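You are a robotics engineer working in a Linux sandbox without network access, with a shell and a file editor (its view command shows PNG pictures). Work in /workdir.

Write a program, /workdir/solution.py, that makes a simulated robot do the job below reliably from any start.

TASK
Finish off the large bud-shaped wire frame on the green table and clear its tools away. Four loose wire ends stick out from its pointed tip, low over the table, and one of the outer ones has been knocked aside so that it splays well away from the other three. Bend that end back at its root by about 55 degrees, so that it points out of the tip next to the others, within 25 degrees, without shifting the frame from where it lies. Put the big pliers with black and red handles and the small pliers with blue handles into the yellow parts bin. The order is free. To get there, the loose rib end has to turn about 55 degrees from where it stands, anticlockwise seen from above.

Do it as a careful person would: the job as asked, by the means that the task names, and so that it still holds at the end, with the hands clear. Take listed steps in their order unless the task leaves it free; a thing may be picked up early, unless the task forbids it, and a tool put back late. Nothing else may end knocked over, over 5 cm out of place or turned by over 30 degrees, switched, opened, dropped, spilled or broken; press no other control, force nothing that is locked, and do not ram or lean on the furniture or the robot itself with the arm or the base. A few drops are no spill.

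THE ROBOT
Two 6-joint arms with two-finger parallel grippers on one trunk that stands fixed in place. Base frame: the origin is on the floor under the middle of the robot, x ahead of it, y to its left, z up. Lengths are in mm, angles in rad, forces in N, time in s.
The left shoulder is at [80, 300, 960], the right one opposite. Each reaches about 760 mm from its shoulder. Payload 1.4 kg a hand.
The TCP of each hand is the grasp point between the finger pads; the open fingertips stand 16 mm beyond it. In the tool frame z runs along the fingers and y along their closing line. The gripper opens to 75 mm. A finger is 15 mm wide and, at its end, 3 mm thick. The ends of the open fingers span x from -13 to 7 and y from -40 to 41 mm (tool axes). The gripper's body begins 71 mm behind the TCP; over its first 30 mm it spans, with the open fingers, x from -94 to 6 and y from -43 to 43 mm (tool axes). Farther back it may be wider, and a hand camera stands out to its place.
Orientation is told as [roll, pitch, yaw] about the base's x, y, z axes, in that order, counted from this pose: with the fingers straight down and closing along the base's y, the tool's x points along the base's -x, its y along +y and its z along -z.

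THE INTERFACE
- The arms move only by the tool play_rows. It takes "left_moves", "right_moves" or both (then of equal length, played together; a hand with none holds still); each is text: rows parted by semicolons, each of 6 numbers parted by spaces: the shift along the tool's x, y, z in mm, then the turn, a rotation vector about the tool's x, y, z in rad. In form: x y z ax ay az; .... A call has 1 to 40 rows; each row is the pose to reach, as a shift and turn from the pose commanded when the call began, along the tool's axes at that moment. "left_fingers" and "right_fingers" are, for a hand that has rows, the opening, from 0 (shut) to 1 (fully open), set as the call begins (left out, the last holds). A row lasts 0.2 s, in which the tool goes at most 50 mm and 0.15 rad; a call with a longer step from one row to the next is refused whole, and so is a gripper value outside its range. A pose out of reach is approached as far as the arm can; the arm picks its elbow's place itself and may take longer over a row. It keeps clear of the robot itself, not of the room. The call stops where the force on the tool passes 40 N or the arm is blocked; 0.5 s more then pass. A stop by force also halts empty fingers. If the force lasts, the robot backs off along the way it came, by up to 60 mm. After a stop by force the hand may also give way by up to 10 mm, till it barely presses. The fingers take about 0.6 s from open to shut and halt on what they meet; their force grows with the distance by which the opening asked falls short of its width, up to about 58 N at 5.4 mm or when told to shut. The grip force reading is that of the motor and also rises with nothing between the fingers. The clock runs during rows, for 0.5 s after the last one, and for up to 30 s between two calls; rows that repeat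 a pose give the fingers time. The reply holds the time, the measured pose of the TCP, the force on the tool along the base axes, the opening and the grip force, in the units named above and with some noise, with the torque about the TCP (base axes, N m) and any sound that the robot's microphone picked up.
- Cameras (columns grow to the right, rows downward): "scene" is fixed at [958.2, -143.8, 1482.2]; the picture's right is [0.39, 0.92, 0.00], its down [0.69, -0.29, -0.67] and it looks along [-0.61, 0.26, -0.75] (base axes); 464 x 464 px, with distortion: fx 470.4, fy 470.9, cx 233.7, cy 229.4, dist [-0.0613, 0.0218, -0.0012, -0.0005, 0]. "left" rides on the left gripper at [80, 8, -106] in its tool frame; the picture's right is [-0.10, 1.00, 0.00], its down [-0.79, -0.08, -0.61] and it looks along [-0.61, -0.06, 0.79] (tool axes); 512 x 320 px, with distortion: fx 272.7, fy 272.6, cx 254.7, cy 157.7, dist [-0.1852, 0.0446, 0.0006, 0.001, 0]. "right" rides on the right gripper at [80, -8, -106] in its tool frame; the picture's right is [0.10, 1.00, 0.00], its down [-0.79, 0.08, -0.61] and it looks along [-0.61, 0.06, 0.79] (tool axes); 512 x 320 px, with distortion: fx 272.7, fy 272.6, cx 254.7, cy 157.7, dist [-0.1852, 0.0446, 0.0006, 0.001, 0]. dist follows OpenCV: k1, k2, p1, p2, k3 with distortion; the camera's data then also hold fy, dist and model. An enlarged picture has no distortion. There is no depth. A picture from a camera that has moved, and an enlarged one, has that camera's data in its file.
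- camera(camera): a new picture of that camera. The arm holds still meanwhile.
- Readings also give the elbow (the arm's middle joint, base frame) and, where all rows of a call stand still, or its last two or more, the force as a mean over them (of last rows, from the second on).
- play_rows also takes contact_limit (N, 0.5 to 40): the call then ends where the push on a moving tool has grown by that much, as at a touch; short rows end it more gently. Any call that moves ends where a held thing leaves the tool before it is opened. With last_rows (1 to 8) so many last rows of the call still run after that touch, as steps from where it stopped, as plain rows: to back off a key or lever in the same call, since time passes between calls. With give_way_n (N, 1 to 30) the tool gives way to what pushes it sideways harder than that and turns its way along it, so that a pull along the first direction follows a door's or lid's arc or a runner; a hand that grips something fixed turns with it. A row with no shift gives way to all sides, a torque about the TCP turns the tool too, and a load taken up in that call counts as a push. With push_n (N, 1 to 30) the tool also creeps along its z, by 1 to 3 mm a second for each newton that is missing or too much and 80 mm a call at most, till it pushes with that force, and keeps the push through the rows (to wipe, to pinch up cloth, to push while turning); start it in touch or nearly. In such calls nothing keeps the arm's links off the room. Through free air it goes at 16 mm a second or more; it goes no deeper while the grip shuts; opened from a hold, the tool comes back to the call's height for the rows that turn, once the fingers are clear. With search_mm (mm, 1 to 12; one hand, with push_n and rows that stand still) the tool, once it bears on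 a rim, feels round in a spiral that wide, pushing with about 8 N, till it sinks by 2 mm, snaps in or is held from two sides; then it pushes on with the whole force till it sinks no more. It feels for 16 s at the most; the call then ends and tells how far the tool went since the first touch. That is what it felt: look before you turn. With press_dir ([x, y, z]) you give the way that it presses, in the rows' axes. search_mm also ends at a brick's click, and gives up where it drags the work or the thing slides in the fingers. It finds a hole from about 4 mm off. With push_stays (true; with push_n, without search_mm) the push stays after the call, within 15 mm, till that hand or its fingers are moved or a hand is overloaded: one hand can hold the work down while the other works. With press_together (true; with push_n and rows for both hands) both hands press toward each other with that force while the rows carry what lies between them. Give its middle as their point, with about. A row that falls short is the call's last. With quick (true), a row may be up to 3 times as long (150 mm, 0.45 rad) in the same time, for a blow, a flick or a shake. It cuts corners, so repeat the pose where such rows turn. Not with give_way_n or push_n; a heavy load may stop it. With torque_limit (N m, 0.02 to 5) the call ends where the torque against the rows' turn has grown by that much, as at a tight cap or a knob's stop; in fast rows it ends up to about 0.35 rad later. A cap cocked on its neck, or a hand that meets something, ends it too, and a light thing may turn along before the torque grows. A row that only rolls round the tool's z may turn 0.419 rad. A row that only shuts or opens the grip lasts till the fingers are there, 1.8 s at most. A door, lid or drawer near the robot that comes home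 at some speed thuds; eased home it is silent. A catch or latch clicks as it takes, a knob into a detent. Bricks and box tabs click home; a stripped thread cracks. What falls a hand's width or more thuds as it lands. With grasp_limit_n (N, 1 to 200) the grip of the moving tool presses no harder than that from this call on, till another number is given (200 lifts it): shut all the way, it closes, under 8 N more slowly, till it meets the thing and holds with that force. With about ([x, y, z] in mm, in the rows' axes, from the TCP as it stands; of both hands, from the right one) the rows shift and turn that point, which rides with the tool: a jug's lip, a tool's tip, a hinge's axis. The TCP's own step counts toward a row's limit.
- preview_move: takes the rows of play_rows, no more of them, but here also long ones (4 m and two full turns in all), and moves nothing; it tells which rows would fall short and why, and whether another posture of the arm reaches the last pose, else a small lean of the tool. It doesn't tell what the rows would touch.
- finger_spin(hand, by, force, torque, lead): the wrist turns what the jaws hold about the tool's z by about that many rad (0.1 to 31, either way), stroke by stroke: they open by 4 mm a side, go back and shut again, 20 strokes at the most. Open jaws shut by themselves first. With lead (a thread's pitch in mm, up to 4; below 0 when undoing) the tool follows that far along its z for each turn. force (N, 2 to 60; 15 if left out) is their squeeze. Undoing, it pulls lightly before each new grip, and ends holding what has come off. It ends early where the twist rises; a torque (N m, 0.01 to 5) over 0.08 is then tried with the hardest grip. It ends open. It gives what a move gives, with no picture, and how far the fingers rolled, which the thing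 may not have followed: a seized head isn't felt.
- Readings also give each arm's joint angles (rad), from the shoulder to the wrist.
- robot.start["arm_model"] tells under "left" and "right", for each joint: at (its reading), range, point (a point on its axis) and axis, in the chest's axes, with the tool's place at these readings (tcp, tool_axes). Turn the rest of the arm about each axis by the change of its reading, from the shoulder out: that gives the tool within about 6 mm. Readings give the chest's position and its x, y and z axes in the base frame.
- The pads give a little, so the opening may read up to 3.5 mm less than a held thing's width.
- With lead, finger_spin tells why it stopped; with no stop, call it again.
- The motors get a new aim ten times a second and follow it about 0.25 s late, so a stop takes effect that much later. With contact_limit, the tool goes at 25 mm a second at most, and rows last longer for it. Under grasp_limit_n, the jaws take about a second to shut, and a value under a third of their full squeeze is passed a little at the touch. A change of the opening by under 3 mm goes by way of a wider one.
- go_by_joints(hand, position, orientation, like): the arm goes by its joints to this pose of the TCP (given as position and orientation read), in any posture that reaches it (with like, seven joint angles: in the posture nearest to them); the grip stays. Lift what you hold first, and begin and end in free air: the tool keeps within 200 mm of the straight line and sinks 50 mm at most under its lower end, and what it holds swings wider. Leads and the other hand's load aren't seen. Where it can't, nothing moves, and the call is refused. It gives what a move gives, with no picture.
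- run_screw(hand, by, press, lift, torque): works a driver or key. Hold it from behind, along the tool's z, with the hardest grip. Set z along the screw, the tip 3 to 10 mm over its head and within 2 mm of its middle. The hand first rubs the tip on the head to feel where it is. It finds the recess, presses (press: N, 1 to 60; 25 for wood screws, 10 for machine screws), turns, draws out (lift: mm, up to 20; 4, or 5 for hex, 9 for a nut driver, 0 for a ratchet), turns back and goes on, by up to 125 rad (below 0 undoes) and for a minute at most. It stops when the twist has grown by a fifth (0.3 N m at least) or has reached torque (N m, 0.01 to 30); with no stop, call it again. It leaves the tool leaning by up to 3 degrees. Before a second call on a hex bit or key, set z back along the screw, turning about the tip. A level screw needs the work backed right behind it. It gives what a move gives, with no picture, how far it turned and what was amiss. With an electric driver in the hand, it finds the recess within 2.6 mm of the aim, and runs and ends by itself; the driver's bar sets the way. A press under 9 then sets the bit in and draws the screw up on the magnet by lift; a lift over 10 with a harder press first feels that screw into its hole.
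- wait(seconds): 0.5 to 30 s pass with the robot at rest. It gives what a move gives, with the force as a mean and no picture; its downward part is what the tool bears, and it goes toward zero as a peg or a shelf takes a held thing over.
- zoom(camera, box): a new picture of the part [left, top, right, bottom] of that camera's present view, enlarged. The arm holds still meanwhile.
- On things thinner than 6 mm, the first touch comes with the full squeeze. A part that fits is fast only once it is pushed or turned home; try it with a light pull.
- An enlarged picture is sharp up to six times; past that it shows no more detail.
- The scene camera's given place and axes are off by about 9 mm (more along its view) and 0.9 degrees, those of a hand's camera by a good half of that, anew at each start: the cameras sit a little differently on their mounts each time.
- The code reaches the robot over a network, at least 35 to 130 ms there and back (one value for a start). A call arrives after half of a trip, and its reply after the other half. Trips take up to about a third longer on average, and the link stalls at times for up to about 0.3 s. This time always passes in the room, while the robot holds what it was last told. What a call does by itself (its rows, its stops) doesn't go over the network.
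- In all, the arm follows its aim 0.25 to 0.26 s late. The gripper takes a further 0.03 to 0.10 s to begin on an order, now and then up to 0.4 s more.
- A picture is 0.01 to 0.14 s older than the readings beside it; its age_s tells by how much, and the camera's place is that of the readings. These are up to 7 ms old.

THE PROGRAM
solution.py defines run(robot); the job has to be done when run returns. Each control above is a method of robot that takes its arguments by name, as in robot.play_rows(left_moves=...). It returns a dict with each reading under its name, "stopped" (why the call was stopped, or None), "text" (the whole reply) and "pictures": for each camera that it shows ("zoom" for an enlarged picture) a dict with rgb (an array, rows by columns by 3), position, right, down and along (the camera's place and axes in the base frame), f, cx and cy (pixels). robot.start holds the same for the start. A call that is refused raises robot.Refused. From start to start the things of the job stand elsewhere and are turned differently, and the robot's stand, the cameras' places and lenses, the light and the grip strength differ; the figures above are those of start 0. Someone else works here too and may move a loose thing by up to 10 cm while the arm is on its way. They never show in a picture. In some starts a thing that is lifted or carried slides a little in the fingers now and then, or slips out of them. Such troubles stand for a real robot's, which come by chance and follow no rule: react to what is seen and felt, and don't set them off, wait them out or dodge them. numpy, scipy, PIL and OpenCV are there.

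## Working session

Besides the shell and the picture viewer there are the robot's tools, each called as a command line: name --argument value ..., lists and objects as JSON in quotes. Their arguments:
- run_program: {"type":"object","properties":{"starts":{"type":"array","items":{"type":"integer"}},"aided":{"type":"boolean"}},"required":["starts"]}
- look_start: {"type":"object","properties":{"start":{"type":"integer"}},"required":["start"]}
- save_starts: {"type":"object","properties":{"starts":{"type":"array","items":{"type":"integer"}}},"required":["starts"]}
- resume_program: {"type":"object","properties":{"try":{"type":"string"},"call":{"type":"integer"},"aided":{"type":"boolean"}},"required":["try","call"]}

Start 0 reads:
time_s: 0.0
left_position: [397.8, 302.4, 885.9]
left_orientation: [0.007, -0.003, -0.003]
left_ft_force: [-0.9, 0.4, -0.2]
left_ft_torque: [0.01, -0.03, 0.0]
left_grip_width: 75.2
left_grasp_force: 0.1
left_joint angles: [-0.003, 0.464, 0.0, 1.627, 1.045, 1.578, -0.005]
left_elbow: [197.8, 299.9, 1195.9]
right_position: [397.6, -300.3, 884.5]
right_orientation: [0.007, -0.002, 0.002]
right_ft_force: [0.3, 0.1, 0.2]
right_ft_torque: [-0.04, 0.01, 0.02]
right_grip_width: 75.0
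right_grasp_force: 0.1
right_joint angles: [-0.003, 0.468, 0.0, 1.628, 1.044, 1.564, -0.005]
right_elbow: [195.7, -303.1, 1197.9]
chest position: [0.1, 0.0, 960.1]
chest axes: [[1.0, 0.0, 0.0], [0.0, 1.0, 0.0], [0.0, 0.0, 1.0]]
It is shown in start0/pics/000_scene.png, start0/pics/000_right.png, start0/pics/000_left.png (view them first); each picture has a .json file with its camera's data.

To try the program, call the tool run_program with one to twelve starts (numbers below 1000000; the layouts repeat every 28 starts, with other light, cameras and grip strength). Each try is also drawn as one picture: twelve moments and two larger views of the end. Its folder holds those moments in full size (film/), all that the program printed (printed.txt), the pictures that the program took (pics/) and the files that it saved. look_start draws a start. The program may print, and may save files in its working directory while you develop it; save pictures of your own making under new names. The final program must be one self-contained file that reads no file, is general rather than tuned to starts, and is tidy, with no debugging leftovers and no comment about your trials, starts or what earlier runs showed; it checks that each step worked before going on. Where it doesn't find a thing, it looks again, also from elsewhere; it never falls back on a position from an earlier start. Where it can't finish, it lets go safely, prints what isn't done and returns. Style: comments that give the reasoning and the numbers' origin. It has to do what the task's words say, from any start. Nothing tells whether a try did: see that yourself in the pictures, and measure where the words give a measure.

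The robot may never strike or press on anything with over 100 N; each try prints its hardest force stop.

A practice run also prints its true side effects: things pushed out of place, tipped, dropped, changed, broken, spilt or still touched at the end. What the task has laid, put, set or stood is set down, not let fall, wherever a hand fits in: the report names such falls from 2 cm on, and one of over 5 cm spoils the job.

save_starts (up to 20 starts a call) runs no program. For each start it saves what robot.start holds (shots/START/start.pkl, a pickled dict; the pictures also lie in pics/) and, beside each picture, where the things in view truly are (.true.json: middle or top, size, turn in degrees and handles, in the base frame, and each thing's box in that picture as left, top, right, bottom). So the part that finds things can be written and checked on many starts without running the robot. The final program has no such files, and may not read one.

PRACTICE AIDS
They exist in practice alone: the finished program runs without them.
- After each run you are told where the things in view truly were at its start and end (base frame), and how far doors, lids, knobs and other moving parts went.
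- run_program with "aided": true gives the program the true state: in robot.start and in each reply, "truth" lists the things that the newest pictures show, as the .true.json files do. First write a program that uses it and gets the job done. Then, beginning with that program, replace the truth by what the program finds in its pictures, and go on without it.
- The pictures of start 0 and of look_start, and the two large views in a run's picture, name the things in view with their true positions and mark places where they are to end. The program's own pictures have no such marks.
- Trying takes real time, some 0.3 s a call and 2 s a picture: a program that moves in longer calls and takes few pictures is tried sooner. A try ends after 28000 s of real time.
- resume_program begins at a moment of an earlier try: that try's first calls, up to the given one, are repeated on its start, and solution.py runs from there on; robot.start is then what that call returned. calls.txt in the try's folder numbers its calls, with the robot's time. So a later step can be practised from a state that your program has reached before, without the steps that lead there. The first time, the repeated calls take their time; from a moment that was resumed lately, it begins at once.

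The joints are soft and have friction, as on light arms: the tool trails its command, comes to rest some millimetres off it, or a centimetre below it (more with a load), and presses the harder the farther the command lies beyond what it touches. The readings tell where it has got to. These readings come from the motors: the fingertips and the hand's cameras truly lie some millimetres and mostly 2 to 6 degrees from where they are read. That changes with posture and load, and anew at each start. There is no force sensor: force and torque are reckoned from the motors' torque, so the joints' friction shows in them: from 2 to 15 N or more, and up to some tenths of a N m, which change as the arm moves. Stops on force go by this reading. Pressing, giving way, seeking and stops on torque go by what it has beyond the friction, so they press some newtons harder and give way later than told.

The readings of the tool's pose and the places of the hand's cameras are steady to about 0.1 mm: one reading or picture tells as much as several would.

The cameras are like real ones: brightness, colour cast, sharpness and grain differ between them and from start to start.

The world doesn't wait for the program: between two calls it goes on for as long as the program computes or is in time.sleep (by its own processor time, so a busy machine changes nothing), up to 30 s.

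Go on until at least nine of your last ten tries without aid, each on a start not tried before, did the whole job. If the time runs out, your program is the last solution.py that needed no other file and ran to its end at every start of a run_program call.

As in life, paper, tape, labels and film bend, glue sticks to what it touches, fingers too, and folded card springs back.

```bash
cd /workdir; ls -laR . | head -50; cat start0/pics/*.json; nproc; free -g; python3 -c "import cv2, scipy, numpy; print(cv2.__version__, scipy.__version__, numpy.__version__)"; pip list 2>/dev/null
```

```text
.:
total 16
drwxr-xr-x  4 agent agent 4096 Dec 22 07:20 .
drwxr-xr-x 22 root  root  4096 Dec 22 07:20 ..
drwxr-xr-x  2 agent agent 4096 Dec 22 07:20 pics
drwxr-xr-x  3 agent agent 4096 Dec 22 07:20 start0

./pics:
total 8
drwxr-xr-x 2 agent agent 4096 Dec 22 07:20 .
drwxr-xr-x 4 agent agent 4096 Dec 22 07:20 ..

./start0:
total 12
drwxr-xr-x 3 agent agent 4096 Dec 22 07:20 .
drwxr-xr-x 4 agent agent 4096 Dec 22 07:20 ..
drwxr-xr-x 2 agent agent 4096 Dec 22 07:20 pics

./start0/pics:
total 848
drwxr-xr-x 2 agent agent   4096 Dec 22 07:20 .
drwxr-xr-x 3 agent agent   4096 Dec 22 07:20 ..
-rw-r--r-- 1 agent agent    272 Jan  1  1970 000_left.json
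-rw-r--r-- 1 agent agent 246867 Jan  1  1970 000_left.png
-rw-r--r-- 1 agent agent    273 Jan  1  1970 000_right.json
-rw-r--r-- 1 agent agent 236826 Jan  1  1970 000_right.png
-rw-r--r-- 1 agent agent    276 Jan  1  1970 000_scene.json
-rw-r--r-- 1 agent agent 359418 Jan  1  1970 000_scene.png
{"position": [317.6, 308.6, 991.3], "right": [0.1014, 0.9948, 0.0066], "down": [0.783, -0.0839, 0.6163], "along": [0.6137, -0.0573, -0.7875], "f": 272.7, "cx": 254.7, "cy": 157.7, "fy": 272.6, "dist": [-0.1852, 0.0446, 0.0006, 0.001, 0], "model": "radial", "age_s": 0.052}{"position": [318.6, -309.6, 989.9], "right": [-0.0979, 0.9952, 0.0066], "down": [0.7843, 0.0729, 0.6161], "along": [0.6127, 0.0656, -0.7877], "f": 272.7, "cx": 254.7, "cy": 157.7, "fy": 272.6, "dist": [-0.1852, 0.0446, 0.0006, 0.001, 0], "model": "radial", "age_s": 0.036}{"position": [958.2, -143.8, 1482.2], "right": [0.3864, 0.9223, 0.0], "down": [0.6885, -0.2884, -0.6654], "along": [-0.6137, 0.2571, -0.7465], "f": 470.4, "cx": 233.7, "cy": 229.4, "fy": 470.9, "dist": [-0.0613, 0.0218, -0.0012, -0.0005, 0], "model": "radial", "age_s": 0.041}2
               total        used        free      shared  buff/cache   available
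Mem:               3           0           3           0           0           3
Swap:              0           0           0
4.12.0 1.16.1 2.3.5
```

View /workdir/start0/pics/000_scene.png

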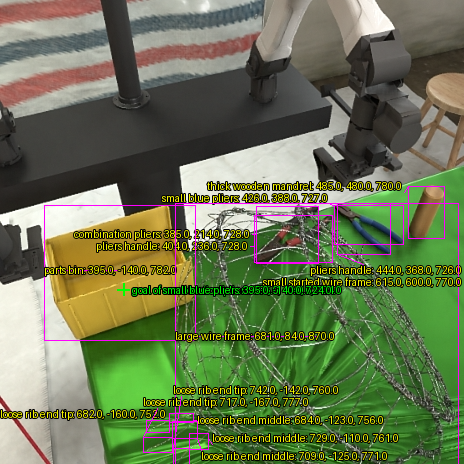

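View /workdir/start0/pics/000_right.png

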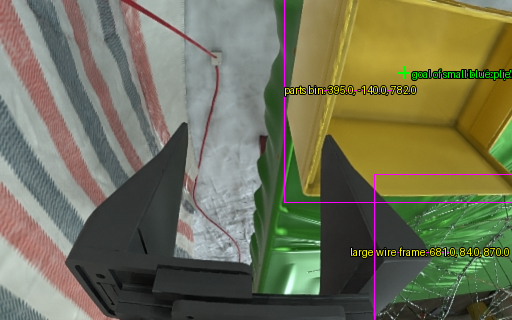

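View /workdir/start0/pics/000_left.png

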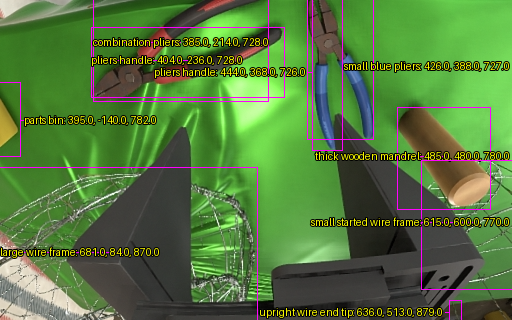

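save_starts --starts '[0,1,2,3,4,5,6,7,8,9,10,11,12,13,14,15,16,17,18,19]'

```text
shots/0: start.pkl, pics/000_scene.true.json, pics/000_right.true.json, pics/000_left.true.json
shots/1: start.pkl, pics/000_scene.true.json, pics/000_right.true.json, pics/000_left.true.json
shots/2: start.pkl, pics/000_scene.true.json, pics/000_right.true.json, pics/000_left.true.json
shots/3: start.pkl, pics/000_scene.true.json, pics/000_right.true.json, pics/000_left.true.json
shots/4: start.pkl, pics/000_scene.true.json, pics/000_right.true.json, pics/000_left.true.json
shots/5: start.pkl, pics/000_scene.true.json, pics/000_right.true.json, pics/000_left.true.json
shots/6: start.pkl, pics/000_scene.true.json, pics/000_right.true.json, pics/000_left.true.json
shots/7: start.pkl, pics/000_scene.true.json, pics/000_right.true.json, pics/000_left.true.json
shots/8: start.pkl, pics/000_scene.true.json, pics/000_right.true.json, pics/000_left.true.json
shots/9: start.pkl, pics/000_scene.true.json, pics/000_right.true.json, pics/000_left.true.json
shots/10: start.pkl, pics/000_scene.true.json, pics/000_right.true.json, pics/000_left.true.json
shots/11: start.pkl, pics/000_scene.true.json, pics/000_right.true.json, pics/000_left.true.json
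shots/12: start.pkl, pics/000_scene.true.json, pics/000_right.true.json, pics/000_left.true.json
shots/13: start.pkl, pics/000_scene.true.json, pics/000_right.true.json, pics/000_left.true.json
shots/14: start.pkl, pics/000_scene.true.json, pics/000_right.true.json, pics/000_left.true.json
shots/15: start.pkl, pics/000_scene.true.json, pics/000_right.true.json, pics/000_left.true.json
shots/16: start.pkl, pics/000_scene.true.json, pics/000_right.true.json, pics/000_left.true.json
shots/17: start.pkl, pics/000_scene.true.json, pics/000_right.true.json, pics/000_left.true.json
shots/18: start.pkl, pics/000_scene.true.json, pics/000_right.true.json, pics/000_left.true.json
shots/19: start.pkl, pics/000_scene.true.json, pics/000_right.true.json, pics/000_left.true.json
```

look_start --start 1

```text
time_s: 0.0
left_position: [400.7, 299.5, 891.6]
left_orientation: [0.007, -0.01, -0.01]
left_ft_force: [0.7, -0.7, -0.5]
left_ft_torque: [0.06, 0.03, 0.02]
left_grip_width: 75.0
left_grasp_force: 0.1
left_joint angles: [0.005, 0.464, 0.0, 1.604, 1.063, 1.578, -0.005]
left_elbow: [197.4, 297.5, 1197.7]
right_position: [398.4, -300.4, 884.2]
right_orientation: [-0.005, -0.005, 0.005]
right_ft_force: [1.0, -0.6, -0.7]
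right_ft_torque: [0.01, 0.0, -0.02]
right_grip_width: 75.0
right_grasp_force: 0.1
right_joint angles: [0.002, 0.468, 0.0, 1.628, 1.042, 1.576, -0.003]
right_elbow: [200.9, -300.9, 1196.3]
chest position: [-0.1, 0.1, 959.9]
chest axes: [[1.0, 0.0, 0.0], [0.0, 1.0, 0.0], [0.0, 0.0, 1.0]]
pictures: runs/002_start1/pics/000_scene.png, runs/002_start1/pics/000_right.png, runs/002_start1/pics/000_left.png
```

```bash
cd /workdir; ls; ls shots/0 shots/0/pics; cat shots/0/pics/000_scene.true.json; echo; cat shots/0/pics/000_left.true.json; python3 -c "
import pickle
d=pickle.load(open('shots/0/start.pkl','rb'))
for k,v in d.items():
    if k!='pictures': print(k, ':', v)
for k,v in d['pictures'].items():
    print(k, {a:b for a,b in v.items() if a!='rgb'})
"
```

```text
pics
runs
shots
start0
shots/0:
pics
start.pkl

shots/0/pics:
000_left.json
000_left.png
000_left.true.json
000_right.json
000_right.png
000_right.true.json
000_scene.json
000_scene.png
000_scene.true.json
{"time_s": 0.0, "things": [{"name": "combination pliers", "centre": [385.0, 214.0, 728.0], "size": [210.0, 48.0, 19.0], "yaw": -71.0, "tilt": 0, "foot_top_z": [719.0, 738.0], "box": [256, 206, 318, 263]}, {"name": "scrap tray", "top": [395.0, -140.0, 724.0], "size": [136.0, 221.0], "yaw": -180.0}, {"name": "small blue pliers", "centre": [426.0, 388.0, 727.0], "size": [168.0, 39.0, 15.0], "yaw": -159.0, "tilt": 0, "foot_top_z": [719.0, 734.0], "box": [334, 205, 403, 244]}, {"name": "pliers handle", "centre": [404.0, 236.0, 728.0], "moves": "turns", "axis": [0.0, 0.0, -1.0], "pivot": [410.0, 169.0, 728.0], "now": 1.0, "shut_open": [0.0, 32.0], "box": [254, 215, 332, 262]}, {"name": "pliers handle", "centre": [444.0, 368.0, 726.0], "moves": "turns", "axis": [0.0, 0.0, -1.0], "pivot": [391.0, 366.0, 727.0], "now":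 6.0, "shut_open": [0.0, 32.0], "box": [337, 203, 390, 254]}, {"name": "parts bin", "centre": [395.0, -140.0, 782.0], "size": [150.0, 235.0, 125.0], "yaw": -180.0, "tilt": 0, "foot_top_z": [720.0, 845.0], "handles": [[395.0, -26.0, 785.0]], "box": [44, 205, 195, 340]}, {"name": "thick wooden mandrel", "centre": [485.0, 480.0, 780.0], "size": [40.0, 40.0, 120.0], "yaw": -180.0, "tilt": 0, "foot_top_z": [720.0, 840.0], "box": [408, 186, 444, 238]}, {"name": "upright wire end tip", "centre": [636.0, 513.0, 879.0], "moves": "turns", "axis": [-0.97, -0.23, 0.0], "pivot": [636.0, 514.0, 865.0], "now": -0.0, "shut_open": [0.0, 178.0]}, {"name": "loose rib end tip", "centre": [682.0, -160.0, 752.0], "moves": "turns", "axis": [-0.85, 0.09, -0.52], "pivot": [682.0, -141.0, 754.0], "now": -0.0, "shut_open": [0.0, 178.0], "box": [146, 420, 169, 432]}, {"name": "large wire frame", "centre": [681.0, 84.0, 870.0], "size": [439.0, 385.0, 301.0], "yaw": -180.0, "tilt": 0, "foot_top_z": [719.0, 1020.0], "box": [175, 203, 458, 470]}, {"name": "loose rib end middle", "centre": [684.0, -123.0, 756.0], "moves": "turns", "axis": [-0.52, -0.03, 0.85], "pivot": [687.0, -104.0, 758.0], "now": -0.0, "shut_open": [0.0, 178.0], "box": [169, 413, 193, 422]}, {"name": "loose rib end tip", "centre": [717.0, -167.0, 777.0], "moves": "turns", "axis": [-0.98, -0.19, -0.07], "pivot": [714.0, -146.0, 774.0], "now": -0.0, "shut_open": [0.0, 178.0], "box": [143, 437, 172, 452]}, {"name": "loose rib end middle", "centre": [709.0, -125.0, 771.0], "moves": "turns", "axis": [-0.09, 0.11, 0.99], "pivot": [703.0, -103.0, 768.0], "now": -0.0, "shut_open": [0.0, 178.0], "box": [172, 421, 197, 438]}, {"name": "small started wire frame", "centre": [615.0, 600.0, 770.0], "size": [174.0, 173.0, 102.0], "yaw": 180.0, "tilt":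 0, "foot_top_z": [720.0, 821.0], "box": [468, 223, 474, 262]}, {"name": "loose rib end tip", "centre": [742.0, -142.0, 760.0], "moves": "turns", "axis": [-0.78, -0.37, 0.51], "pivot": [735.0, -127.0, 761.0], "now": -0.0, "shut_open": [0.0, 178.0], "box": [173, 448, 189, 468]}, {"name": "loose rib end middle", "centre": [729.0, -110.0, 761.0], "moves": "turns", "axis": [0.49, 0.14, 0.86], "pivot": [723.0, -94.0, 762.0], "now": 0.0, "shut_open": [0.0, 178.0], "box": [189, 433, 208, 449]}]}
{"time_s": 0.0, "things": [{"name": "combination pliers", "centre": [385.0, 214.0, 728.0], "size": [210.0, 48.0, 19.0], "yaw": -71.0, "tilt": 0, "foot_top_z": [719.0, 738.0], "box": [93, -16, 268, 101]}, {"name": "scrap tray", "top": [395.0, -140.0, 724.0], "size": [136.0, 221.0], "yaw": -180.0}, {"name": "small blue pliers", "centre": [426.0, 388.0, 727.0], "size": [168.0, 39.0, 15.0], "yaw": -159.0, "tilt": 0, "foot_top_z": [719.0, 734.0], "box": [307, -2, 373, 139]}, {"name": "pliers handle", "centre": [404.0, 236.0, 728.0], "moves": "turns", "axis": [0.0, 0.0, -1.0], "pivot": [410.0, 169.0, 728.0], "now": 1.0, "shut_open": [0.0, 32.0], "box": [91, 27, 284, 97]}, {"name": "pliers handle", "centre": [444.0, 368.0, 726.0], "moves": "turns", "axis": [0.0, 0.0, -1.0], "pivot": [391.0, 366.0, 727.0], "now": 6.0, "shut_open": [0.0, 32.0], "box": [312, -5, 342, 150]}, {"name": "parts bin", "centre": [395.0, -140.0, 782.0], "size": [150.0, 235.0, 125.0], "yaw": -180.0, "tilt": 0, "foot_top_z": [720.0, 845.0], "handles": [[395.0, -26.0, 785.0]], "box": [-11, 82, 20, 156]}, {"name": "thick wooden mandrel", "centre": [485.0, 480.0, 780.0], "size": [40.0, 40.0, 120.0], "yaw": -180.0, "tilt": 0, "foot_top_z": [720.0, 840.0], "box": [397, 107, 490, 209]}, {"name": "upright wire end tip", "centre":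 [636.0, 513.0, 879.0], "moves": "turns", "axis": [-0.97, -0.23, 0.0], "pivot": [636.0, 514.0, 865.0], "now": -0.0, "shut_open": [0.0, 178.0], "box": [449, 300, 461, 323]}, {"name": "loose rib end tip", "centre": [682.0, -160.0, 752.0], "moves": "turns", "axis": [-0.85, 0.09, -0.52], "pivot": [682.0, -141.0, 754.0], "now": -0.0, "shut_open": [0.0, 178.0]}, {"name": "large wire frame", "centre": [681.0, 84.0, 870.0], "size": [439.0, 385.0, 301.0], "yaw": -180.0, "tilt": 0, "foot_top_z": [719.0, 1020.0], "box": [-11, 167, 257, 342]}, {"name": "loose rib end middle", "centre": [684.0, -123.0, 756.0], "moves": "turns", "axis": [-0.52, -0.03, 0.85], "pivot": [687.0, -104.0, 758.0], "now": -0.0, "shut_open": [0.0, 178.0]}, {"name": "loose rib end tip", "centre": [717.0, -167.0, 777.0], "moves": "turns", "axis": [-0.98, -0.19, -0.07], "pivot": [714.0, -146.0, 774.0], "now": -0.0, "shut_open": [0.0, 178.0]}, {"name": "loose rib end middle", "centre": [709.0, -125.0, 771.0], "moves": "turns", "axis": [-0.09, 0.11, 0.99], "pivot": [703.0, -103.0, 768.0], "now": -0.0, "shut_open": [0.0, 178.0]}, {"name": "small started wire frame", "centre": [615.0, 600.0, 770.0], "size": [174.0, 173.0, 102.0], "yaw": 180.0, "tilt": 0, "foot_top_z": [720.0, 821.0], "box": [421, 160, 523, 289]}, {"name": "loose rib end tip", "centre": [742.0, -142.0, 760.0], "moves": "turns", "axis": [-0.78, -0.37, 0.51], "pivot": [735.0, -127.0, 761.0], "now": -0.0, "shut_open": [0.0, 178.0]}, {"name": "loose rib end middle", "centre": [729.0, -110.0, 761.0], "moves": "turns", "axis": [0.49, 0.14, 0.86], "pivot": [723.0, -94.0, 762.0], "now": 0.0, "shut_open": [0.0, 178.0]}]}stopped : None
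text : time_s: 0.0
left_position: [397.8, 302.4, 885.9]
left_orientation: [0.007, -0.003, -0.003]
left_ft_force: [-0.9, 0.4, -0.2]
left_ft_torque: [0.01, -0.03, 0.0]
left_grip_width: 75.2
left_grasp_force: 0.1
left_joint angles: [-0.003, 0.464, 0.0, 1.627, 1.045, 1.578, -0.005]
left_elbow: [197.8, 299.9, 1195.9]
right_position: [397.6, -300.3, 884.5]
right_orientation: [0.007, -0.002, 0.002]
right_ft_force: [0.3, 0.1, 0.2]
right_ft_torque: [-0.04, 0.01, 0.02]
right_grip_width: 75.0
right_grasp_force: 0.1
right_joint angles: [-0.003, 0.468, 0.0, 1.628, 1.044, 1.564, -0.005]
right_elbow: [195.7, -303.1, 1197.9]
chest position: [0.1, 0.0, 960.1]
chest axes: [[1.0, 0.0, 0.0], [0.0, 1.0, 0.0], [0.0, 0.0, 1.0]]
time_s : 0.0
left_position : [397.8, 302.4, 885.9]
left_orientation : [0.007, -0.003, -0.003]
left_ft_force : [-0.9, 0.4, -0.2]
left_ft_torque : [0.01, -0.03, 0.0]
left_grip_width : 75.2
left_grasp_force : 0.1
left_joint angles : [-0.003, 0.464, 0.0, 1.627, 1.045, 1.578, -0.005]
left_elbow : [197.8, 299.9, 1195.9]
right_position : [397.6, -300.3, 884.5]
right_orientation : [0.007, -0.002, 0.002]
right_ft_force : [0.3, 0.1, 0.2]
right_ft_torque : [-0.04, 0.01, 0.02]
right_grip_width : 75.0
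right_grasp_force : 0.1
right_joint angles : [-0.003, 0.468, 0.0, 1.628, 1.044, 1.564, -0.005]
right_elbow : [195.7, -303.1, 1197.9]
chest position : [0.1, 0.0, 960.1]
chest axes : [[1.0, 0.0, 0.0], [0.0, 1.0, 0.0], [0.0, 0.0, 1.0]]
arm_model : {'left': {'at': [-0.00279, 0.46496, 0.0, 1.62647, 1.04632, 1.57725, -0.00593], 'range': [[-2.58309, 3.01942], [-1.53589, 2.05949], [0.0, 0.0], [0.03491, 3.05433], [-1.53589, 1.53589], [0.03491, 3.10669], [-2.05949, 2.05949]], 'point': [[60.0, 300.0, -40.9], [80.0, 300.0, 0.0], [80.0, 300.0, 0.0], [198.4, 300.4, 236.0], [440.7, 301.0, 166.2], [480.5, 301.1, 92.3], [441.2, 301.3, 56.9]], 'axis': [[0.0, 0.0, -1.0], [-0.0027, 1.0, 0.0], [0.0, 0.0, 0.0], [-0.0027, 1.0, 0.0], [-0.0027, 1.0, 0.0], [1.0, 0.0027, 0.0039], [-0.0039, -0.0064, 1.0]], 'slides': [False, False, False, False, False, False, False], 'tcp': [397.7, 302.2, -74.3], 'tool_axes': [[-1.0, 0.0031, -0.0039], [0.0031, 1.0, 0.0064], [0.0039, 0.0064, -1.0]]}, 'right': {'at': [-0.00436, 0.4674, 0.0, 1.62787, 1.04406, 1.56347, -0.00541], 'range': [[-2.58309, 3.01942], [-1.53589, 2.05949], [0.0, 0.0], [0.03491, 3.05433], [-1.53589, 1.53589], [0.03491, 3.10669], [-2.05949, 2.05949]], 'point': [[60.0, -300.0, -40.9], [80.0, -300.1, 0.0], [80.0, -300.1, 0.0], [198.9, -300.6, 235.7], [441.1, -301.6, 164.9], [480.7, -301.8, 91.0], [441.3, -301.4, 55.6]], 'axis': [[0.0, 0.0, 1.0], [0.0043, 1.0, 0.0], [0.0, 0.0, 0.0], [0.0043, 1.0, 0.0], [0.0043, 1.0, 0.0], [-1.0, 0.0043, -0.0023], [0.0023, 0.0073, -1.0]], 'slides': [False, False, False, False, False, False, False], 'tcp': [397.6, -300.5, -75.5], 'tool_axes': [[-1.0, -0.0012, -0.0024], [-0.0012, 1.0, 0.0073], [0.0023, 0.0073, -1.0]]}}
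scene {'position': array([ 958.2, -143.8, 1482.2]), 'right': array([0.3864, 0.9223, 0.    ]), 'down': array([ 0.6885, -0.2884, -0.6654]), 'along': array([-0.6137,  0.2571, -0.7465]), 'f': 470.4, 'cx': 233.7, 'cy': 229.4, 'fy': 470.9, 'dist': array([-0.0613,  0.0218, -0.0012, -0.0005,  0.    ]), 'model': 'radial', 'age_s': 0.041}
right {'position': array([ 318.6, -309.6,  989.9]), 'right': array([-0.0979,  0.9952,  0.0066]), 'down': array([0.7843, 0.0729, 0.6161]), 'along': array([ 0.6127,  0.0656, -0.7877]), 'f': 272.7, 'cx': 254.7, 'cy': 157.7, 'fy': 272.6, 'dist': array([-0.1852,  0.0446,  0.0006,  0.001 ,  0.    ]), 'model': 'radial', 'age_s': 0.036}
left {'position': array([317.6, 308.6, 991.3]), 'right': array([0.1014, 0.9948, 0.0066]), 'down': array([ 0.783 , -0.0839,  0.6163]), 'along': array([ 0.6137, -0.0573, -0.7875]), 'f': 272.7, 'cx': 254.7, 'cy': 157.7, 'fy': 272.6, 'dist': array([-0.1852,  0.0446,  0.0006,  0.001 ,  0.    ]), 'model': 'radial', 'age_s': 0.052}
```

save_starts --starts '[20,21,22,23,24,25,26,27,28,29,30,31]'

```text
shots/20: start.pkl, pics/000_scene.true.json, pics/000_right.true.json, pics/000_left.true.json
shots/21: start.pkl, pics/000_scene.true.json, pics/000_right.true.json, pics/000_left.true.json
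shots/22: start.pkl, pics/000_scene.true.json, pics/000_right.true.json, pics/000_left.true.json
shots/23: start.pkl, pics/000_scene.true.json, pics/000_right.true.json, pics/000_left.true.json
shots/24: start.pkl, pics/000_scene.true.json, pics/000_right.true.json, pics/000_left.true.json
shots/25: start.pkl, pics/000_scene.true.json, pics/000_right.true.json, pics/000_left.true.json
shots/26: start.pkl, pics/000_scene.true.json, pics/000_right.true.json, pics/000_left.true.json
shots/27: start.pkl, pics/000_scene.true.json, pics/000_right.true.json, pics/000_left.true.json
shots/28: start.pkl, pics/000_scene.true.json, pics/000_right.true.json, pics/000_left.true.json
shots/29: start.pkl, pics/000_scene.true.json, pics/000_right.true.json, pics/000_left.true.json
shots/30: start.pkl, pics/000_scene.true.json, pics/000_right.true.json, pics/000_left.true.json
shots/31: start.pkl, pics/000_scene.true.json, pics/000_right.true.json, pics/000_left.true.json
```

```bash
cd /workdir; mkdir -p dev viz; cat > dev/montage.py <<'E'
import pickle, numpy as np, cv2, sys
def load(s): return pickle.load(open(f'/workdir/shots/{s}/start.pkl','rb'))
for part,rng in enumerate([range(0,12),range(12,24),range(24,32)]):
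    ims=[]
    for s in rng:
        im=load(s)['pictures']['scene']['rgb'].copy()
        cv2.putText(im,str(s),(5,25),0,0.9,(255,0,255),2)
        ims.append(im)
    while len(ims)%4: ims.append(np.zeros_like(ims[0]))
    M=np.vstack([np.hstack(ims[i:i+4]) for i in range(0,len(ims),4)])
    cv2.imwrite(f'/workdir/viz/scenes{part}.png',M[...,::-1])
E
python3 dev/montage.py
cat > dev/tab.py <<'E'
import json,pickle,numpy as np
for s in range(32):
    T={}
    for c in ['scene','left','right']:
        for t in json.load(open(f'/workdir/shots/{s}/pics/000_{c}.true.json'))['things']:
            T[(t['name'],tuple(t.get('centre',t.get('top'))))]=t
    d=pickle.load(open(f'/workdir/shots/{s}/start.pkl','rb'))
    print('---',s, 'cam',d['pictures']['scene']['position'],d['pictures']['scene']['along'], d['chest position'])
    for k,t in sorted(T.items()):
        if t['name'] in('combination pliers','small blue pliers','parts bin','large wire frame','thick wooden mandrel','small started wire frame'):
            print('  ',t['name'][:12],t['centre'],t['size'],t['yaw'],t['foot_top_z'])
    print('   other:',sorted(set(k[0] for k in T)-{'combination pliers','small blue pliers','parts bin','large wire frame','thick wooden mandrel','small started wire frame','loose rib end tip','loose rib end middle','pliers handle','scrap tray'}))
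E
python3 dev/tab.py
```

```text
--- 0 cam [ 958.2 -143.8 1482.2] [-0.6137  0.2571 -0.7465] [0.1, 0.0, 960.1]
   combination  [385.0, 214.0, 728.0] [210.0, 48.0, 19.0] -71.0 [719.0, 738.0]
   large wire f [681.0, 84.0, 870.0] [439.0, 385.0, 301.0] -180.0 [719.0, 1020.0]
   parts bin [395.0, -140.0, 782.0] [150.0, 235.0, 125.0] -180.0 [720.0, 845.0]
   small blue p [426.0, 388.0, 727.0] [168.0, 39.0, 15.0] -159.0 [719.0, 734.0]
   small starte [615.0, 600.0, 770.0] [174.0, 173.0, 102.0] 180.0 [720.0, 821.0]
   thick wooden [485.0, 480.0, 780.0] [40.0, 40.0, 120.0] -180.0 [720.0, 840.0]
   other: ['upright wire end tip']
--- 1 cam [ 923.9  263.9 1559.9] [-0.5401 -0.193  -0.8192] [-0.1, 0.1, 959.9]
   combination  [411.0, 172.0, 728.0] [210.0, 48.0, 19.0] -104.0 [719.0, 738.0]
   large wire f [736.0, 84.0, 870.0] [439.0, 385.0, 301.0] -180.0 [719.0, 1020.0]
   parts bin [418.0, -160.0, 782.0] [150.0, 235.0, 125.0] 1.0 [720.0, 845.0]
   small blue p [505.0, 388.0, 727.0] [168.0, 39.0, 15.0] -165.0 [719.0, 734.0]
   small starte [670.0, 600.0, 770.0] [174.0, 173.0, 102.0] 180.0 [720.0, 821.0]
   thick wooden [540.0, 480.0, 780.0] [40.0, 40.0, 120.0] -180.0 [720.0, 840.0]
   other: ['red lamp cord', 'upright wire end middle', 'upright wire end tip']
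--- 2 cam [1167.3  259.1 1306.1] [-0.8393 -0.1631 -0.5187] [-0.1, 0.0, 959.9]
   combination  [413.0, 221.0, 728.0] [210.0, 48.0, 19.0] -84.0 [719.0, 738.0]
   parts bin [399.0, -89.0, 782.0] [150.0, 235.0, 125.0] 0.0 [720.0, 845.0]
   small blue p [472.0, 410.0, 727.0] [168.0, 39.0, 15.0] 142.0 [719.0, 734.0]
   other: ['red lamp cord']
--- 3 cam [1593.7  640.1 1791.2] [-0.7442 -0.3394 -0.5753] [-0.0, -0.0, 960.0]
   combination  [364.0, 62.0, 728.0] [210.0, 48.0, 19.0] 47.0 [719.0, 738.0]
   large wire f [688.0, 34.0, 870.0] [439.0, 385.0, 301.0] -180.0 [719.0, 1020.0]
   parts bin [402.0, -190.0, 782.0] [150.0, 235.0, 125.0] -180.0 [720.0, 845.0]
   small blue p [425.0, 388.0, 727.0] [168.0, 39.0, 15.0] -89.0 [719.0, 734.0]
   small starte [622.0, 550.0, 770.0] [174.0, 173.0, 102.0] 180.0 [720.0, 821.0]
   thick wooden [492.0, 430.0, 780.0] [40.0, 40.0, 120.0] -180.0 [720.0, 840.0]
   other: ['upright wire end', 'upright wire end middle', 'upright wire end tip']
--- 4 cam [1096.3  273.3 1289.6] [-0.8342 -0.1914 -0.5171] [0.1, 0.0, 960.1]
   combination  [318.0, 185.0, 728.0] [210.0, 48.0, 19.0] -86.0 [719.0, 738.0]
   large wire f [656.0, 136.0, 870.0] [439.0, 385.0, 301.0] -180.0 [719.0, 1020.0]
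   parts bin [370.0, -88.0, 782.0] [150.0, 235.0, 125.0] -180.0 [720.0, 845.0]
   small blue p [319.0, 415.0, 727.0] [168.0, 39.0, 15.0] 83.0 [719.0, 734.0]
   small starte [590.0, 652.0, 770.0] [174.0, 173.0, 102.0] 180.0 [720.0, 821.0]
   thick wooden [460.0, 532.0, 780.0] [40.0, 40.0, 120.0] -180.0 [720.0, 840.0]
   other: ['long hooked wire end middle', 'long hooked wire end tip', 'red lamp cord', 'upright wire end middle', 'upright wire end tip']
--- 5 cam [1175.1  493.2 1711.5] [-0.6268 -0.3307 -0.7056] [-0.1, -0.1, 959.9]
   combination  [410.0, 141.0, 728.0] [210.0, 48.0, 19.0] -94.0 [719.0, 738.0]
   large wire f [680.0, 34.0, 870.0] [439.0, 385.0, 301.0] -180.0 [719.0, 1020.0]
   parts bin [394.0, -190.0, 782.0] [150.0, 235.0, 125.0] -180.0 [720.0, 845.0]
   small blue p [403.0, 369.0, 727.0] [168.0, 39.0, 15.0] -98.0 [719.0, 734.0]
   small starte [614.0, 550.0, 770.0] [174.0, 173.0, 102.0] 180.0 [720.0, 821.0]
   thick wooden [484.0, 430.0, 780.0] [40.0, 40.0, 120.0] -180.0 [720.0, 840.0]
   other: ['red lamp cord', 'upright wire end', 'upright wire end middle', 'upright wire end tip']
--- 6 cam [ 909.2  388.  1521.7] [-0.5407 -0.3447 -0.7673] [0.0, 0.0, 959.8]
   combination  [385.0, 107.0, 728.0] [210.0, 48.0, 19.0] -99.0 [719.0, 738.0]
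   large wire f [744.0, 84.0, 870.0] [439.0, 385.0, 301.0] -180.0 [719.0, 1020.0]
   parts bin [458.0, -140.0, 782.0] [150.0, 235.0, 125.0] -180.0 [720.0, 845.0]
   small blue p [389.0, 392.0, 727.0] [168.0, 39.0, 15.0] 52.0 [719.0, 734.0]
   small starte [678.0, 600.0, 770.0] [174.0, 173.0, 102.0] 180.0 [720.0, 821.0]
   thick wooden [548.0, 480.0, 780.0] [40.0, 40.0, 120.0] -180.0 [720.0, 840.0]
   other: ['red lamp cord', 'upright wire end', 'upright wire end tip']
--- 7 cam [1334.4  437.8 1578.6] [-0.7641 -0.2551 -0.5926] [-0.0, 0.0, 960.1]
   combination  [426.0, 145.0, 728.0] [210.0, 48.0, 19.0] -97.0 [719.0, 738.0]
   parts bin [420.0, -114.0, 782.0] [150.0, 235.0, 125.0] -180.0 [720.0, 845.0]
   small blue p [385.0, 395.0, 727.0] [168.0, 39.0, 15.0] 88.0 [719.0, 734.0]
   other: ['red lamp cord']
--- 8 cam [ 893.3  305.1 1522.5] [-0.6513 -0.1788 -0.7375] [-0.1, -0.1, 960.1]
   combination  [299.0, 142.0, 728.0] [210.0, 48.0, 19.0] -90.0 [719.0, 738.0]
   large wire f [606.0, 111.0, 870.0] [439.0, 385.0, 301.0] -180.0 [719.0, 1020.0]
   parts bin [320.0, -113.0, 782.0] [150.0, 235.0, 125.0] -180.0 [720.0, 845.0]
   small blue p [322.0, 445.0, 727.0] [168.0, 39.0, 15.0] -106.0 [719.0, 734.0]
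   small starte [540.0, 627.0, 770.0] [174.0, 173.0, 102.0] 180.0 [720.0, 821.0]
   thick wooden [410.0, 507.0, 780.0] [40.0, 40.0, 120.0] -180.0 [720.0, 840.0]
   other: ['long hooked wire end middle', 'long hooked wire end tip', 'upright wire end middle', 'upright wire end tip']
--- 9 cam [ -25.8  847.5 1368.9] [ 0.5002 -0.6465 -0.576 ] [-0.1, 0.2, 960.1]
   combination  [369.0, 302.0, 728.0] [210.0, 48.0, 19.0] -83.0 [719.0, 738.0]
   large wire f [656.0, 246.0, 870.0] [439.0, 385.0, 301.0] -180.0 [719.0, 1020.0]
   parts bin [415.0, -88.0, 782.0] [150.0, 235.0, 125.0] 119.0 [720.0, 845.0]
   small blue p [481.0, 553.0, 727.0] [168.0, 39.0, 15.0] -24.0 [719.0, 734.0]
   thick wooden [460.0, 641.0, 780.0] [40.0, 40.0, 120.0] -180.0 [720.0, 840.0]
   other: ['red lamp cord']
--- 10 cam [1013.5 -100.9 1421.3] [-0.6931  0.1581 -0.7033] [-0.2, -0.2, 960.0]
   combination  [400.0, 96.0, 728.0] [210.0, 48.0, 19.0] -112.0 [719.0, 738.0]
   parts bin [397.0, -190.0, 782.0] [150.0, 235.0, 125.0] -180.0 [720.0, 845.0]
   small blue p [479.0, 296.0, 727.0] [168.0, 39.0, 15.0] 170.0 [719.0, 734.0]
   small starte [617.0, 550.0, 770.0] [174.0, 173.0, 102.0] 180.0 [720.0, 821.0]
   thick wooden [487.0, 430.0, 780.0] [40.0, 40.0, 120.0] -180.0 [720.0, 840.0]
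   other: ['raised wire end tip', 'upright wire end', 'upright wire end middle', 'upright wire end tip']
--- 11 cam [ 770.4 -410.9 1516.2] [-0.3764  0.6152 -0.6927] [0.2, 0.2, 960.0]
   combination  [428.0, 262.0, 728.0] [210.0, 48.0, 19.0] -102.0 [719.0, 738.0]
   large wire f [706.0, 184.0, 870.0] [439.0, 385.0, 301.0] -180.0 [719.0, 1020.0]
   parts bin [420.0, -39.0, 782.0] [150.0, 235.0, 125.0] -180.0 [720.0, 845.0]
   small blue p [404.0, 520.0, 727.0] [168.0, 39.0, 15.0] 120.0 [719.0, 734.0]
   thick wooden [510.0, 581.0, 780.0] [40.0, 40.0, 120.0] -180.0 [720.0, 840.0]
   other: ['raised wire end middle', 'raised wire end tip', 'red lamp cord', 'upright wire end middle', 'upright wire end tip']
--- 12 cam [ 859.3  548.7 1404.6] [-0.4762 -0.4996 -0.7236] [0.0, 0.1, 960.0]
   combination  [353.0, 158.0, 728.0] [210.0, 48.0, 19.0] -78.0 [719.0, 738.0]
   parts bin [364.0, -142.0, 782.0] [150.0, 235.0, 125.0] -3.0 [720.0, 845.0]
   small blue p [480.0, 360.0, 727.0] [168.0, 39.0, 15.0] -155.0 [719.0, 734.0]
   other: ['red lamp cord']
--- 13 cam [ 812.3  363.8 1459.4] [-0.5659 -0.3429 -0.7498] [-0.2, -0.2, 960.0]
   combination  [277.0, 156.0, 728.0] [210.0, 48.0, 19.0] -100.0 [719.0, 738.0]
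   large wire f [578.0, 84.0, 870.0] [439.0, 385.0, 301.0] -180.0 [719.0, 1020.0]
   parts bin [292.0, -140.0, 782.0] [150.0, 235.0, 125.0] -180.0 [720.0, 845.0]
   small blue p [329.0, 348.0, 727.0] [168.0, 39.0, 15.0] -150.0 [719.0, 734.0]
   small starte [512.0, 600.0, 770.0] [174.0, 173.0, 102.0] 180.0 [720.0, 821.0]
   thick wooden [382.0, 480.0, 780.0] [40.0, 40.0, 120.0] -180.0 [720.0, 840.0]
   other: ['long hooked wire end middle', 'long hooked wire end tip', 'short hooked wire end middle', 'short hooked wire end tip', 'upright wire end', 'upright wire end middle', 'upright wire end tip']
--- 14 cam [  43.8 -320.7 1544.1] [ 0.4268  0.4524 -0.783 ] [-0.1, 0.1, 960.1]
   combination  [335.0, 115.0, 728.0] [210.0, 48.0, 19.0] 89.0 [719.0, 738.0]
   large wire f [687.0, 84.0, 870.0] [439.0, 385.0, 301.0] -180.0 [719.0, 1020.0]
   parts bin [401.0, -140.0, 782.0] [150.0, 235.0, 125.0] -180.0 [720.0, 845.0]
   small blue p [383.0, 382.0, 727.0] [168.0, 39.0, 15.0] -157.0 [719.0, 734.0]
   small starte [621.0, 600.0, 770.0] [174.0, 173.0, 102.0] 180.0 [720.0, 821.0]
   thick wooden [491.0, 480.0, 780.0] [40.0, 40.0, 120.0] -180.0 [720.0, 840.0]
   other: ['red lamp cord', 'upright wire end', 'upright wire end middle', 'upright wire end tip']
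--- 15 cam [1013.2   40.2 1500.2] [-0.6387  0.0854 -0.7647] [0.1, 0.0, 960.0]
   combination  [375.0, 140.0, 728.0] [210.0, 48.0, 19.0] -80.0 [719.0, 738.0]
   parts bin [447.0, -140.0, 782.0] [150.0, 235.0, 125.0] -180.0 [720.0, 845.0]
   small blue p [408.0, 408.0, 727.0] [168.0, 39.0, 15.0] -137.0 [719.0, 734.0]
   other: ['red lamp cord']
--- 16 cam [ 571.5  683.8 1423.3] [-0.29   -0.6106 -0.7369] [0.1, -0.1, 960.0]
   combination  [319.0, 85.0, 728.0] [210.0, 48.0, 19.0] 94.0 [719.0, 738.0]
   large wire f [606.0, 49.0, 870.0] [439.0, 385.0, 301.0] 180.0 [719.0, 1020.0]
   parts bin [320.0, -174.0, 782.0] [150.0, 235.0, 125.0] 180.0 [720.0, 845.0]
   small blue p [315.0, 364.0, 727.0] [168.0, 39.0, 15.0] 100.0 [719.0, 734.0]
   small starte [540.0, 566.0, 770.0] [174.0, 173.0, 102.0] 180.0 [720.0, 821.0]
   thick wooden [410.0, 446.0, 780.0] [40.0, 40.0, 120.0] 180.0 [720.0, 840.0]
   other: ['upright wire end tip']
--- 17 cam [ 966.6   46.8 1514.2] [-0.6238  0.0483 -0.7801] [0.0, 0.2, 960.0]
   combination  [405.0, 148.0, 728.0] [210.0, 48.0, 19.0] -81.0 [719.0, 738.0]
   large wire f [706.0, 60.0, 870.0] [439.0, 385.0, 301.0] -180.0 [719.0, 1020.0]
   parts bin [420.0, -163.0, 782.0] [150.0, 235.0, 125.0] -180.0 [720.0, 845.0]
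   small blue p [370.0, 375.0, 727.0] [168.0, 39.0, 15.0] 93.0 [719.0, 734.0]
   small starte [640.0, 577.0, 770.0] [174.0, 173.0, 102.0] 180.0 [720.0, 821.0]
   thick wooden [510.0, 457.0, 780.0] [40.0, 40.0, 120.0] -180.0 [720.0, 840.0]
   other: ['raised wire end tip', 'red lamp cord', 'upright wire end middle', 'upright wire end tip']
--- 18 cam [1324.8  439.7 1483.1] [-0.7836 -0.3229 -0.5308] [-0.2, 0.0, 960.1]
   combination  [344.0, 138.0, 728.0] [210.0, 48.0, 19.0] -100.0 [719.0, 738.0]
   large wire f [685.0, 34.0, 870.0] [439.0, 385.0, 301.0] -180.0 [719.0, 1020.0]
   parts bin [399.0, -190.0, 782.0] [150.0, 235.0, 125.0] -180.0 [720.0, 845.0]
   small blue p [374.0, 347.0, 727.0] [168.0, 39.0, 15.0] 161.0 [719.0, 734.0]
   small starte [619.0, 550.0, 770.0] [174.0, 173.0, 102.0] 180.0 [720.0, 821.0]
   thick wooden [489.0, 430.0, 780.0] [40.0, 40.0, 120.0] -180.0 [720.0, 840.0]
   other: ['upright wire end', 'upright wire end middle', 'upright wire end tip']
--- 19 cam [1023.6  -88.3 1390.4] [-0.7287  0.2197 -0.6487] [-0.0, 0.0, 960.0]
   combination  [321.0, 156.0, 728.0] [210.0, 48.0, 19.0] 79.0 [719.0, 738.0]
   large wire f [656.0, 110.0, 870.0] [439.0, 385.0, 301.0] -180.0 [719.0, 1020.0]
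   parts bin [370.0, -114.0, 782.0] [150.0, 235.0, 125.0] -180.0 [720.0, 845.0]
   small blue p [349.0, 410.0, 727.0] [168.0, 39.0, 15.0] 23.0 [719.0, 734.0]
   thick wooden [460.0, 506.0, 780.0] [40.0, 40.0, 120.0] -180.0 [720.0, 840.0]
   other: ['raised wire end tip', 'upright wire end middle', 'upright wire end tip']
--- 20 cam [ 970.1  214.7 1445.3] [-0.7071 -0.1591 -0.689 ] [0.1, -0.1, 959.8]
   combination  [311.0, 52.0, 728.0] [210.0, 48.0, 19.0] 94.0 [715.0, 741.0]
   large wire f [656.0, 64.0, 870.0] [439.0, 385.0, 301.0] -180.0 [719.0, 1020.0]
   parts bin [408.0, -221.0, 782.0] [150.0, 235.0, 125.0] -89.0 [720.0, 845.0]
   small blue p [369.0, 375.0, 727.0] [168.0, 39.0, 15.0] 12.0 [719.0, 734.0]
   small starte [590.0, 580.0, 770.0] [174.0, 173.0, 102.0] 180.0 [720.0, 821.0]
   thick wooden [460.0, 460.0, 780.0] [40.0, 40.0, 120.0] -180.0 [720.0, 840.0]
   other: ['short hooked wire end tip', 'upright wire end', 'upright wire end middle', 'upright wire end tip']
--- 21 cam [ 914.   180.6 1522.1] [-0.6109 -0.0277 -0.7912] [-0.0, 0.2, 960.1]
   combination  [291.0, 208.0, 728.0] [210.0, 48.0, 19.0] -106.0 [719.0, 738.0]
   large wire f [606.0, 131.0, 870.0] [439.0, 385.0, 301.0] -180.0 [719.0, 1020.0]
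   parts bin [320.0, -93.0, 782.0] [150.0, 235.0, 125.0] -180.0 [720.0, 845.0]
   small blue p [476.0, 375.0, 727.0] [168.0, 39.0, 15.0] 178.0 [719.0, 734.0]
   thick wooden [410.0, 527.0, 780.0] [40.0, 40.0, 120.0] -180.0 [720.0, 840.0]
   other: ['raised wire end middle', 'short hooked wire end middle', 'short hooked wire end tip']
--- 22 cam [ 874.6  689.  1849.1] [-0.3446 -0.4008 -0.8489] [-0.0, -0.1, 959.7]
   combination  [381.0, 218.0, 728.0] [210.0, 48.0, 19.0] -92.0 [719.0, 738.0]
   parts bin [370.0, -80.0, 782.0] [150.0, 235.0, 125.0] -180.0 [720.0, 845.0]
   small blue p [464.0, 425.0, 727.0] [168.0, 39.0, 15.0] -142.0 [719.0, 734.0]
   other: []
--- 23 cam [ 712.1  439.3 1539.1] [-0.3767 -0.3617 -0.8528] [-0.1, -0.0, 959.8]
   combination  [332.0, 183.0, 728.0] [210.0, 48.0, 19.0] -102.0 [719.0, 738.0]
   parts bin [370.0, -87.0, 782.0] [150.0, 235.0, 125.0] -180.0 [720.0, 845.0]
   small blue p [378.0, 396.0, 727.0] [168.0, 39.0, 15.0] -1.0 [719.0, 734.0]
   other: ['red lamp cord']
--- 24 cam [ 905.5  530.3 1493.6] [-0.483  -0.4274 -0.7642] [0.1, 0.2, 960.1]
   combination  [459.0, 153.0, 728.0] [210.0, 48.0, 19.0] -106.0 [719.0, 738.0]
   large wire f [742.0, 34.0, 870.0] [439.0, 385.0, 301.0] -180.0 [719.0, 1020.0]
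   parts bin [456.0, -190.0, 782.0] [150.0, 235.0, 125.0] -180.0 [720.0, 845.0]
   small blue p [400.0, 420.0, 727.0] [168.0, 39.0, 15.0] -151.0 [719.0, 734.0]
   small starte [676.0, 550.0, 770.0] [174.0, 173.0, 102.0] 180.0 [720.0, 821.0]
   thick wooden [546.0, 430.0, 780.0] [40.0, 40.0, 120.0] -180.0 [720.0, 840.0]
   other: ['red lamp cord', 'upright wire end tip']
--- 25 cam [ -62.8  677.6 1280.8] [ 0.4829 -0.7107 -0.5116] [0.0, -0.0, 960.0]
   combination  [280.0, 185.0, 728.0] [210.0, 48.0, 19.0] -94.0 [719.0, 738.0]
   large wire f [606.0, 60.0, 870.0] [439.0, 385.0, 301.0] -180.0 [719.0, 1020.0]
   parts bin [320.0, -164.0, 782.0] [150.0, 235.0, 125.0] -180.0 [720.0, 845.0]
   small blue p [412.0, 323.0, 727.0] [168.0, 39.0, 15.0] 163.0 [719.0, 734.0]
   small starte [540.0, 576.0, 770.0] [174.0, 173.0, 102.0] 180.0 [720.0, 821.0]
   thick wooden [410.0, 456.0, 780.0] [40.0, 40.0, 120.0] -180.0 [720.0, 840.0]
   other: ['upright wire end', 'upright wire end middle', 'upright wire end tip']
--- 26 cam [1005.9  514.8 1440.6] [-0.6131 -0.4013 -0.6805] [0.0, 0.1, 960.0]
   combination  [425.0, 113.0, 728.0] [210.0, 48.0, 19.0] -91.0 [719.0, 738.0]
   large wire f [724.0, 84.0, 870.0] [439.0, 385.0, 301.0] -180.0 [719.0, 1020.0]
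   parts bin [438.0, -140.0, 782.0] [150.0, 235.0, 125.0] -180.0 [720.0, 845.0]
   small blue p [422.0, 469.0, 727.0] [168.0, 39.0, 15.0] -126.0 [719.0, 734.0]
   small starte [658.0, 600.0, 770.0] [174.0, 173.0, 102.0] 180.0 [720.0, 821.0]
   thick wooden [528.0, 480.0, 780.0] [40.0, 40.0, 120.0] -180.0 [720.0, 840.0]
   other: ['red lamp cord', 'upright wire end', 'upright wire end tip']
--- 27 cam [ 756.4 -425.9 1452.5] [-0.4168  0.6204 -0.6644] [-0.2, -0.1, 959.9]
   combination  [355.0, 196.0, 728.0] [210.0, 48.0, 19.0] -112.0 [719.0, 738.0]
   large wire f [638.0, 134.0, 870.0] [439.0, 385.0, 301.0] -180.0 [719.0, 1020.0]
   parts bin [352.0, -90.0, 782.0] [150.0, 235.0, 125.0] -180.0 [720.0, 845.0]
   small blue p [373.0, 463.0, 727.0] [168.0, 39.0, 15.0] -3.0 [719.0, 734.0]
   thick wooden [442.0, 530.0, 780.0] [40.0, 40.0, 120.0] -180.0 [720.0, 840.0]
   other: ['raised wire end middle', 'raised wire end tip', 'red lamp cord']
--- 28 cam [ 943.7  378.4 1452.7] [-0.6004 -0.324  -0.7311] [-0.1, -0.2, 959.9]
   combination  [385.0, 214.0, 728.0] [210.0, 48.0, 19.0] -71.0 [719.0, 738.0]
   large wire f [681.0, 84.0, 870.0] [439.0, 385.0, 301.0] -180.0 [719.0, 1020.0]
   parts bin [395.0, -140.0, 782.0] [150.0, 235.0, 125.0] -180.0 [720.0, 845.0]
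   small blue p [426.0, 388.0, 727.0] [168.0, 39.0, 15.0] -159.0 [719.0, 734.0]
   small starte [615.0, 600.0, 770.0] [174.0, 173.0, 102.0] 180.0 [720.0, 821.0]
   thick wooden [485.0, 480.0, 780.0] [40.0, 40.0, 120.0] -180.0 [720.0, 840.0]
   other: ['red lamp cord', 'short hooked wire end middle', 'upright wire end', 'upright wire end middle', 'upright wire end tip']
--- 29 cam [ 918.6  239.7 1571.3] [-0.5453 -0.1604 -0.8227] [-0.1, 0.0, 960.1]
   combination  [411.0, 172.0, 728.0] [210.0, 48.0, 19.0] -104.0 [719.0, 738.0]
   large wire f [736.0, 84.0, 870.0] [439.0, 385.0, 301.0] -180.0 [719.0, 1020.0]
   parts bin [418.0, -160.0, 782.0] [150.0, 235.0, 125.0] 1.0 [720.0, 845.0]
   small blue p [505.0, 388.0, 727.0] [168.0, 39.0, 15.0] -165.0 [719.0, 734.0]
   small starte [670.0, 600.0, 770.0] [174.0, 173.0, 102.0] 180.0 [720.0, 821.0]
   thick wooden [540.0, 480.0, 780.0] [40.0, 40.0, 120.0] -180.0 [720.0, 840.0]
   other: ['red lamp cord', 'upright wire end middle', 'upright wire end tip']
--- 30 cam [ 811.9  747.5 1296.5] [-0.4172 -0.6775 -0.6058] [-0.0, 0.2, 960.1]
   combination  [413.0, 221.0, 728.0] [210.0, 48.0, 19.0] -84.0 [719.0, 738.0]
   parts bin [399.0, -89.0, 782.0] [150.0, 235.0, 125.0] 0.0 [720.0, 845.0]
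   small blue p [472.0, 410.0, 727.0] [168.0, 39.0, 15.0] 142.0 [719.0, 734.0]
   other: ['red lamp cord']
--- 31 cam [ 917.6   72.3 1558.5] [-0.5782  0.0348 -0.8151] [-0.0, -0.1, 959.9]
   combination  [364.0, 62.0, 728.0] [210.0, 48.0, 19.0] 47.0 [719.0, 738.0]
   large wire f [688.0, 34.0, 870.0] [439.0, 385.0, 301.0] -180.0 [719.0, 1020.0]
   parts bin [402.0, -190.0, 782.0] [150.0, 235.0, 125.0] -180.0 [720.0, 845.0]
   small blue p [425.0, 388.0, 727.0] [168.0, 39.0, 15.0] -89.0 [719.0, 734.0]
   small starte [622.0, 550.0, 770.0] [174.0, 173.0, 102.0] 180.0 [720.0, 821.0]
   thick wooden [492.0, 430.0, 780.0] [40.0, 40.0, 120.0] -180.0 [720.0, 840.0]
   other: ['upright wire end', 'upright wire end middle', 'upright wire end tip']
```

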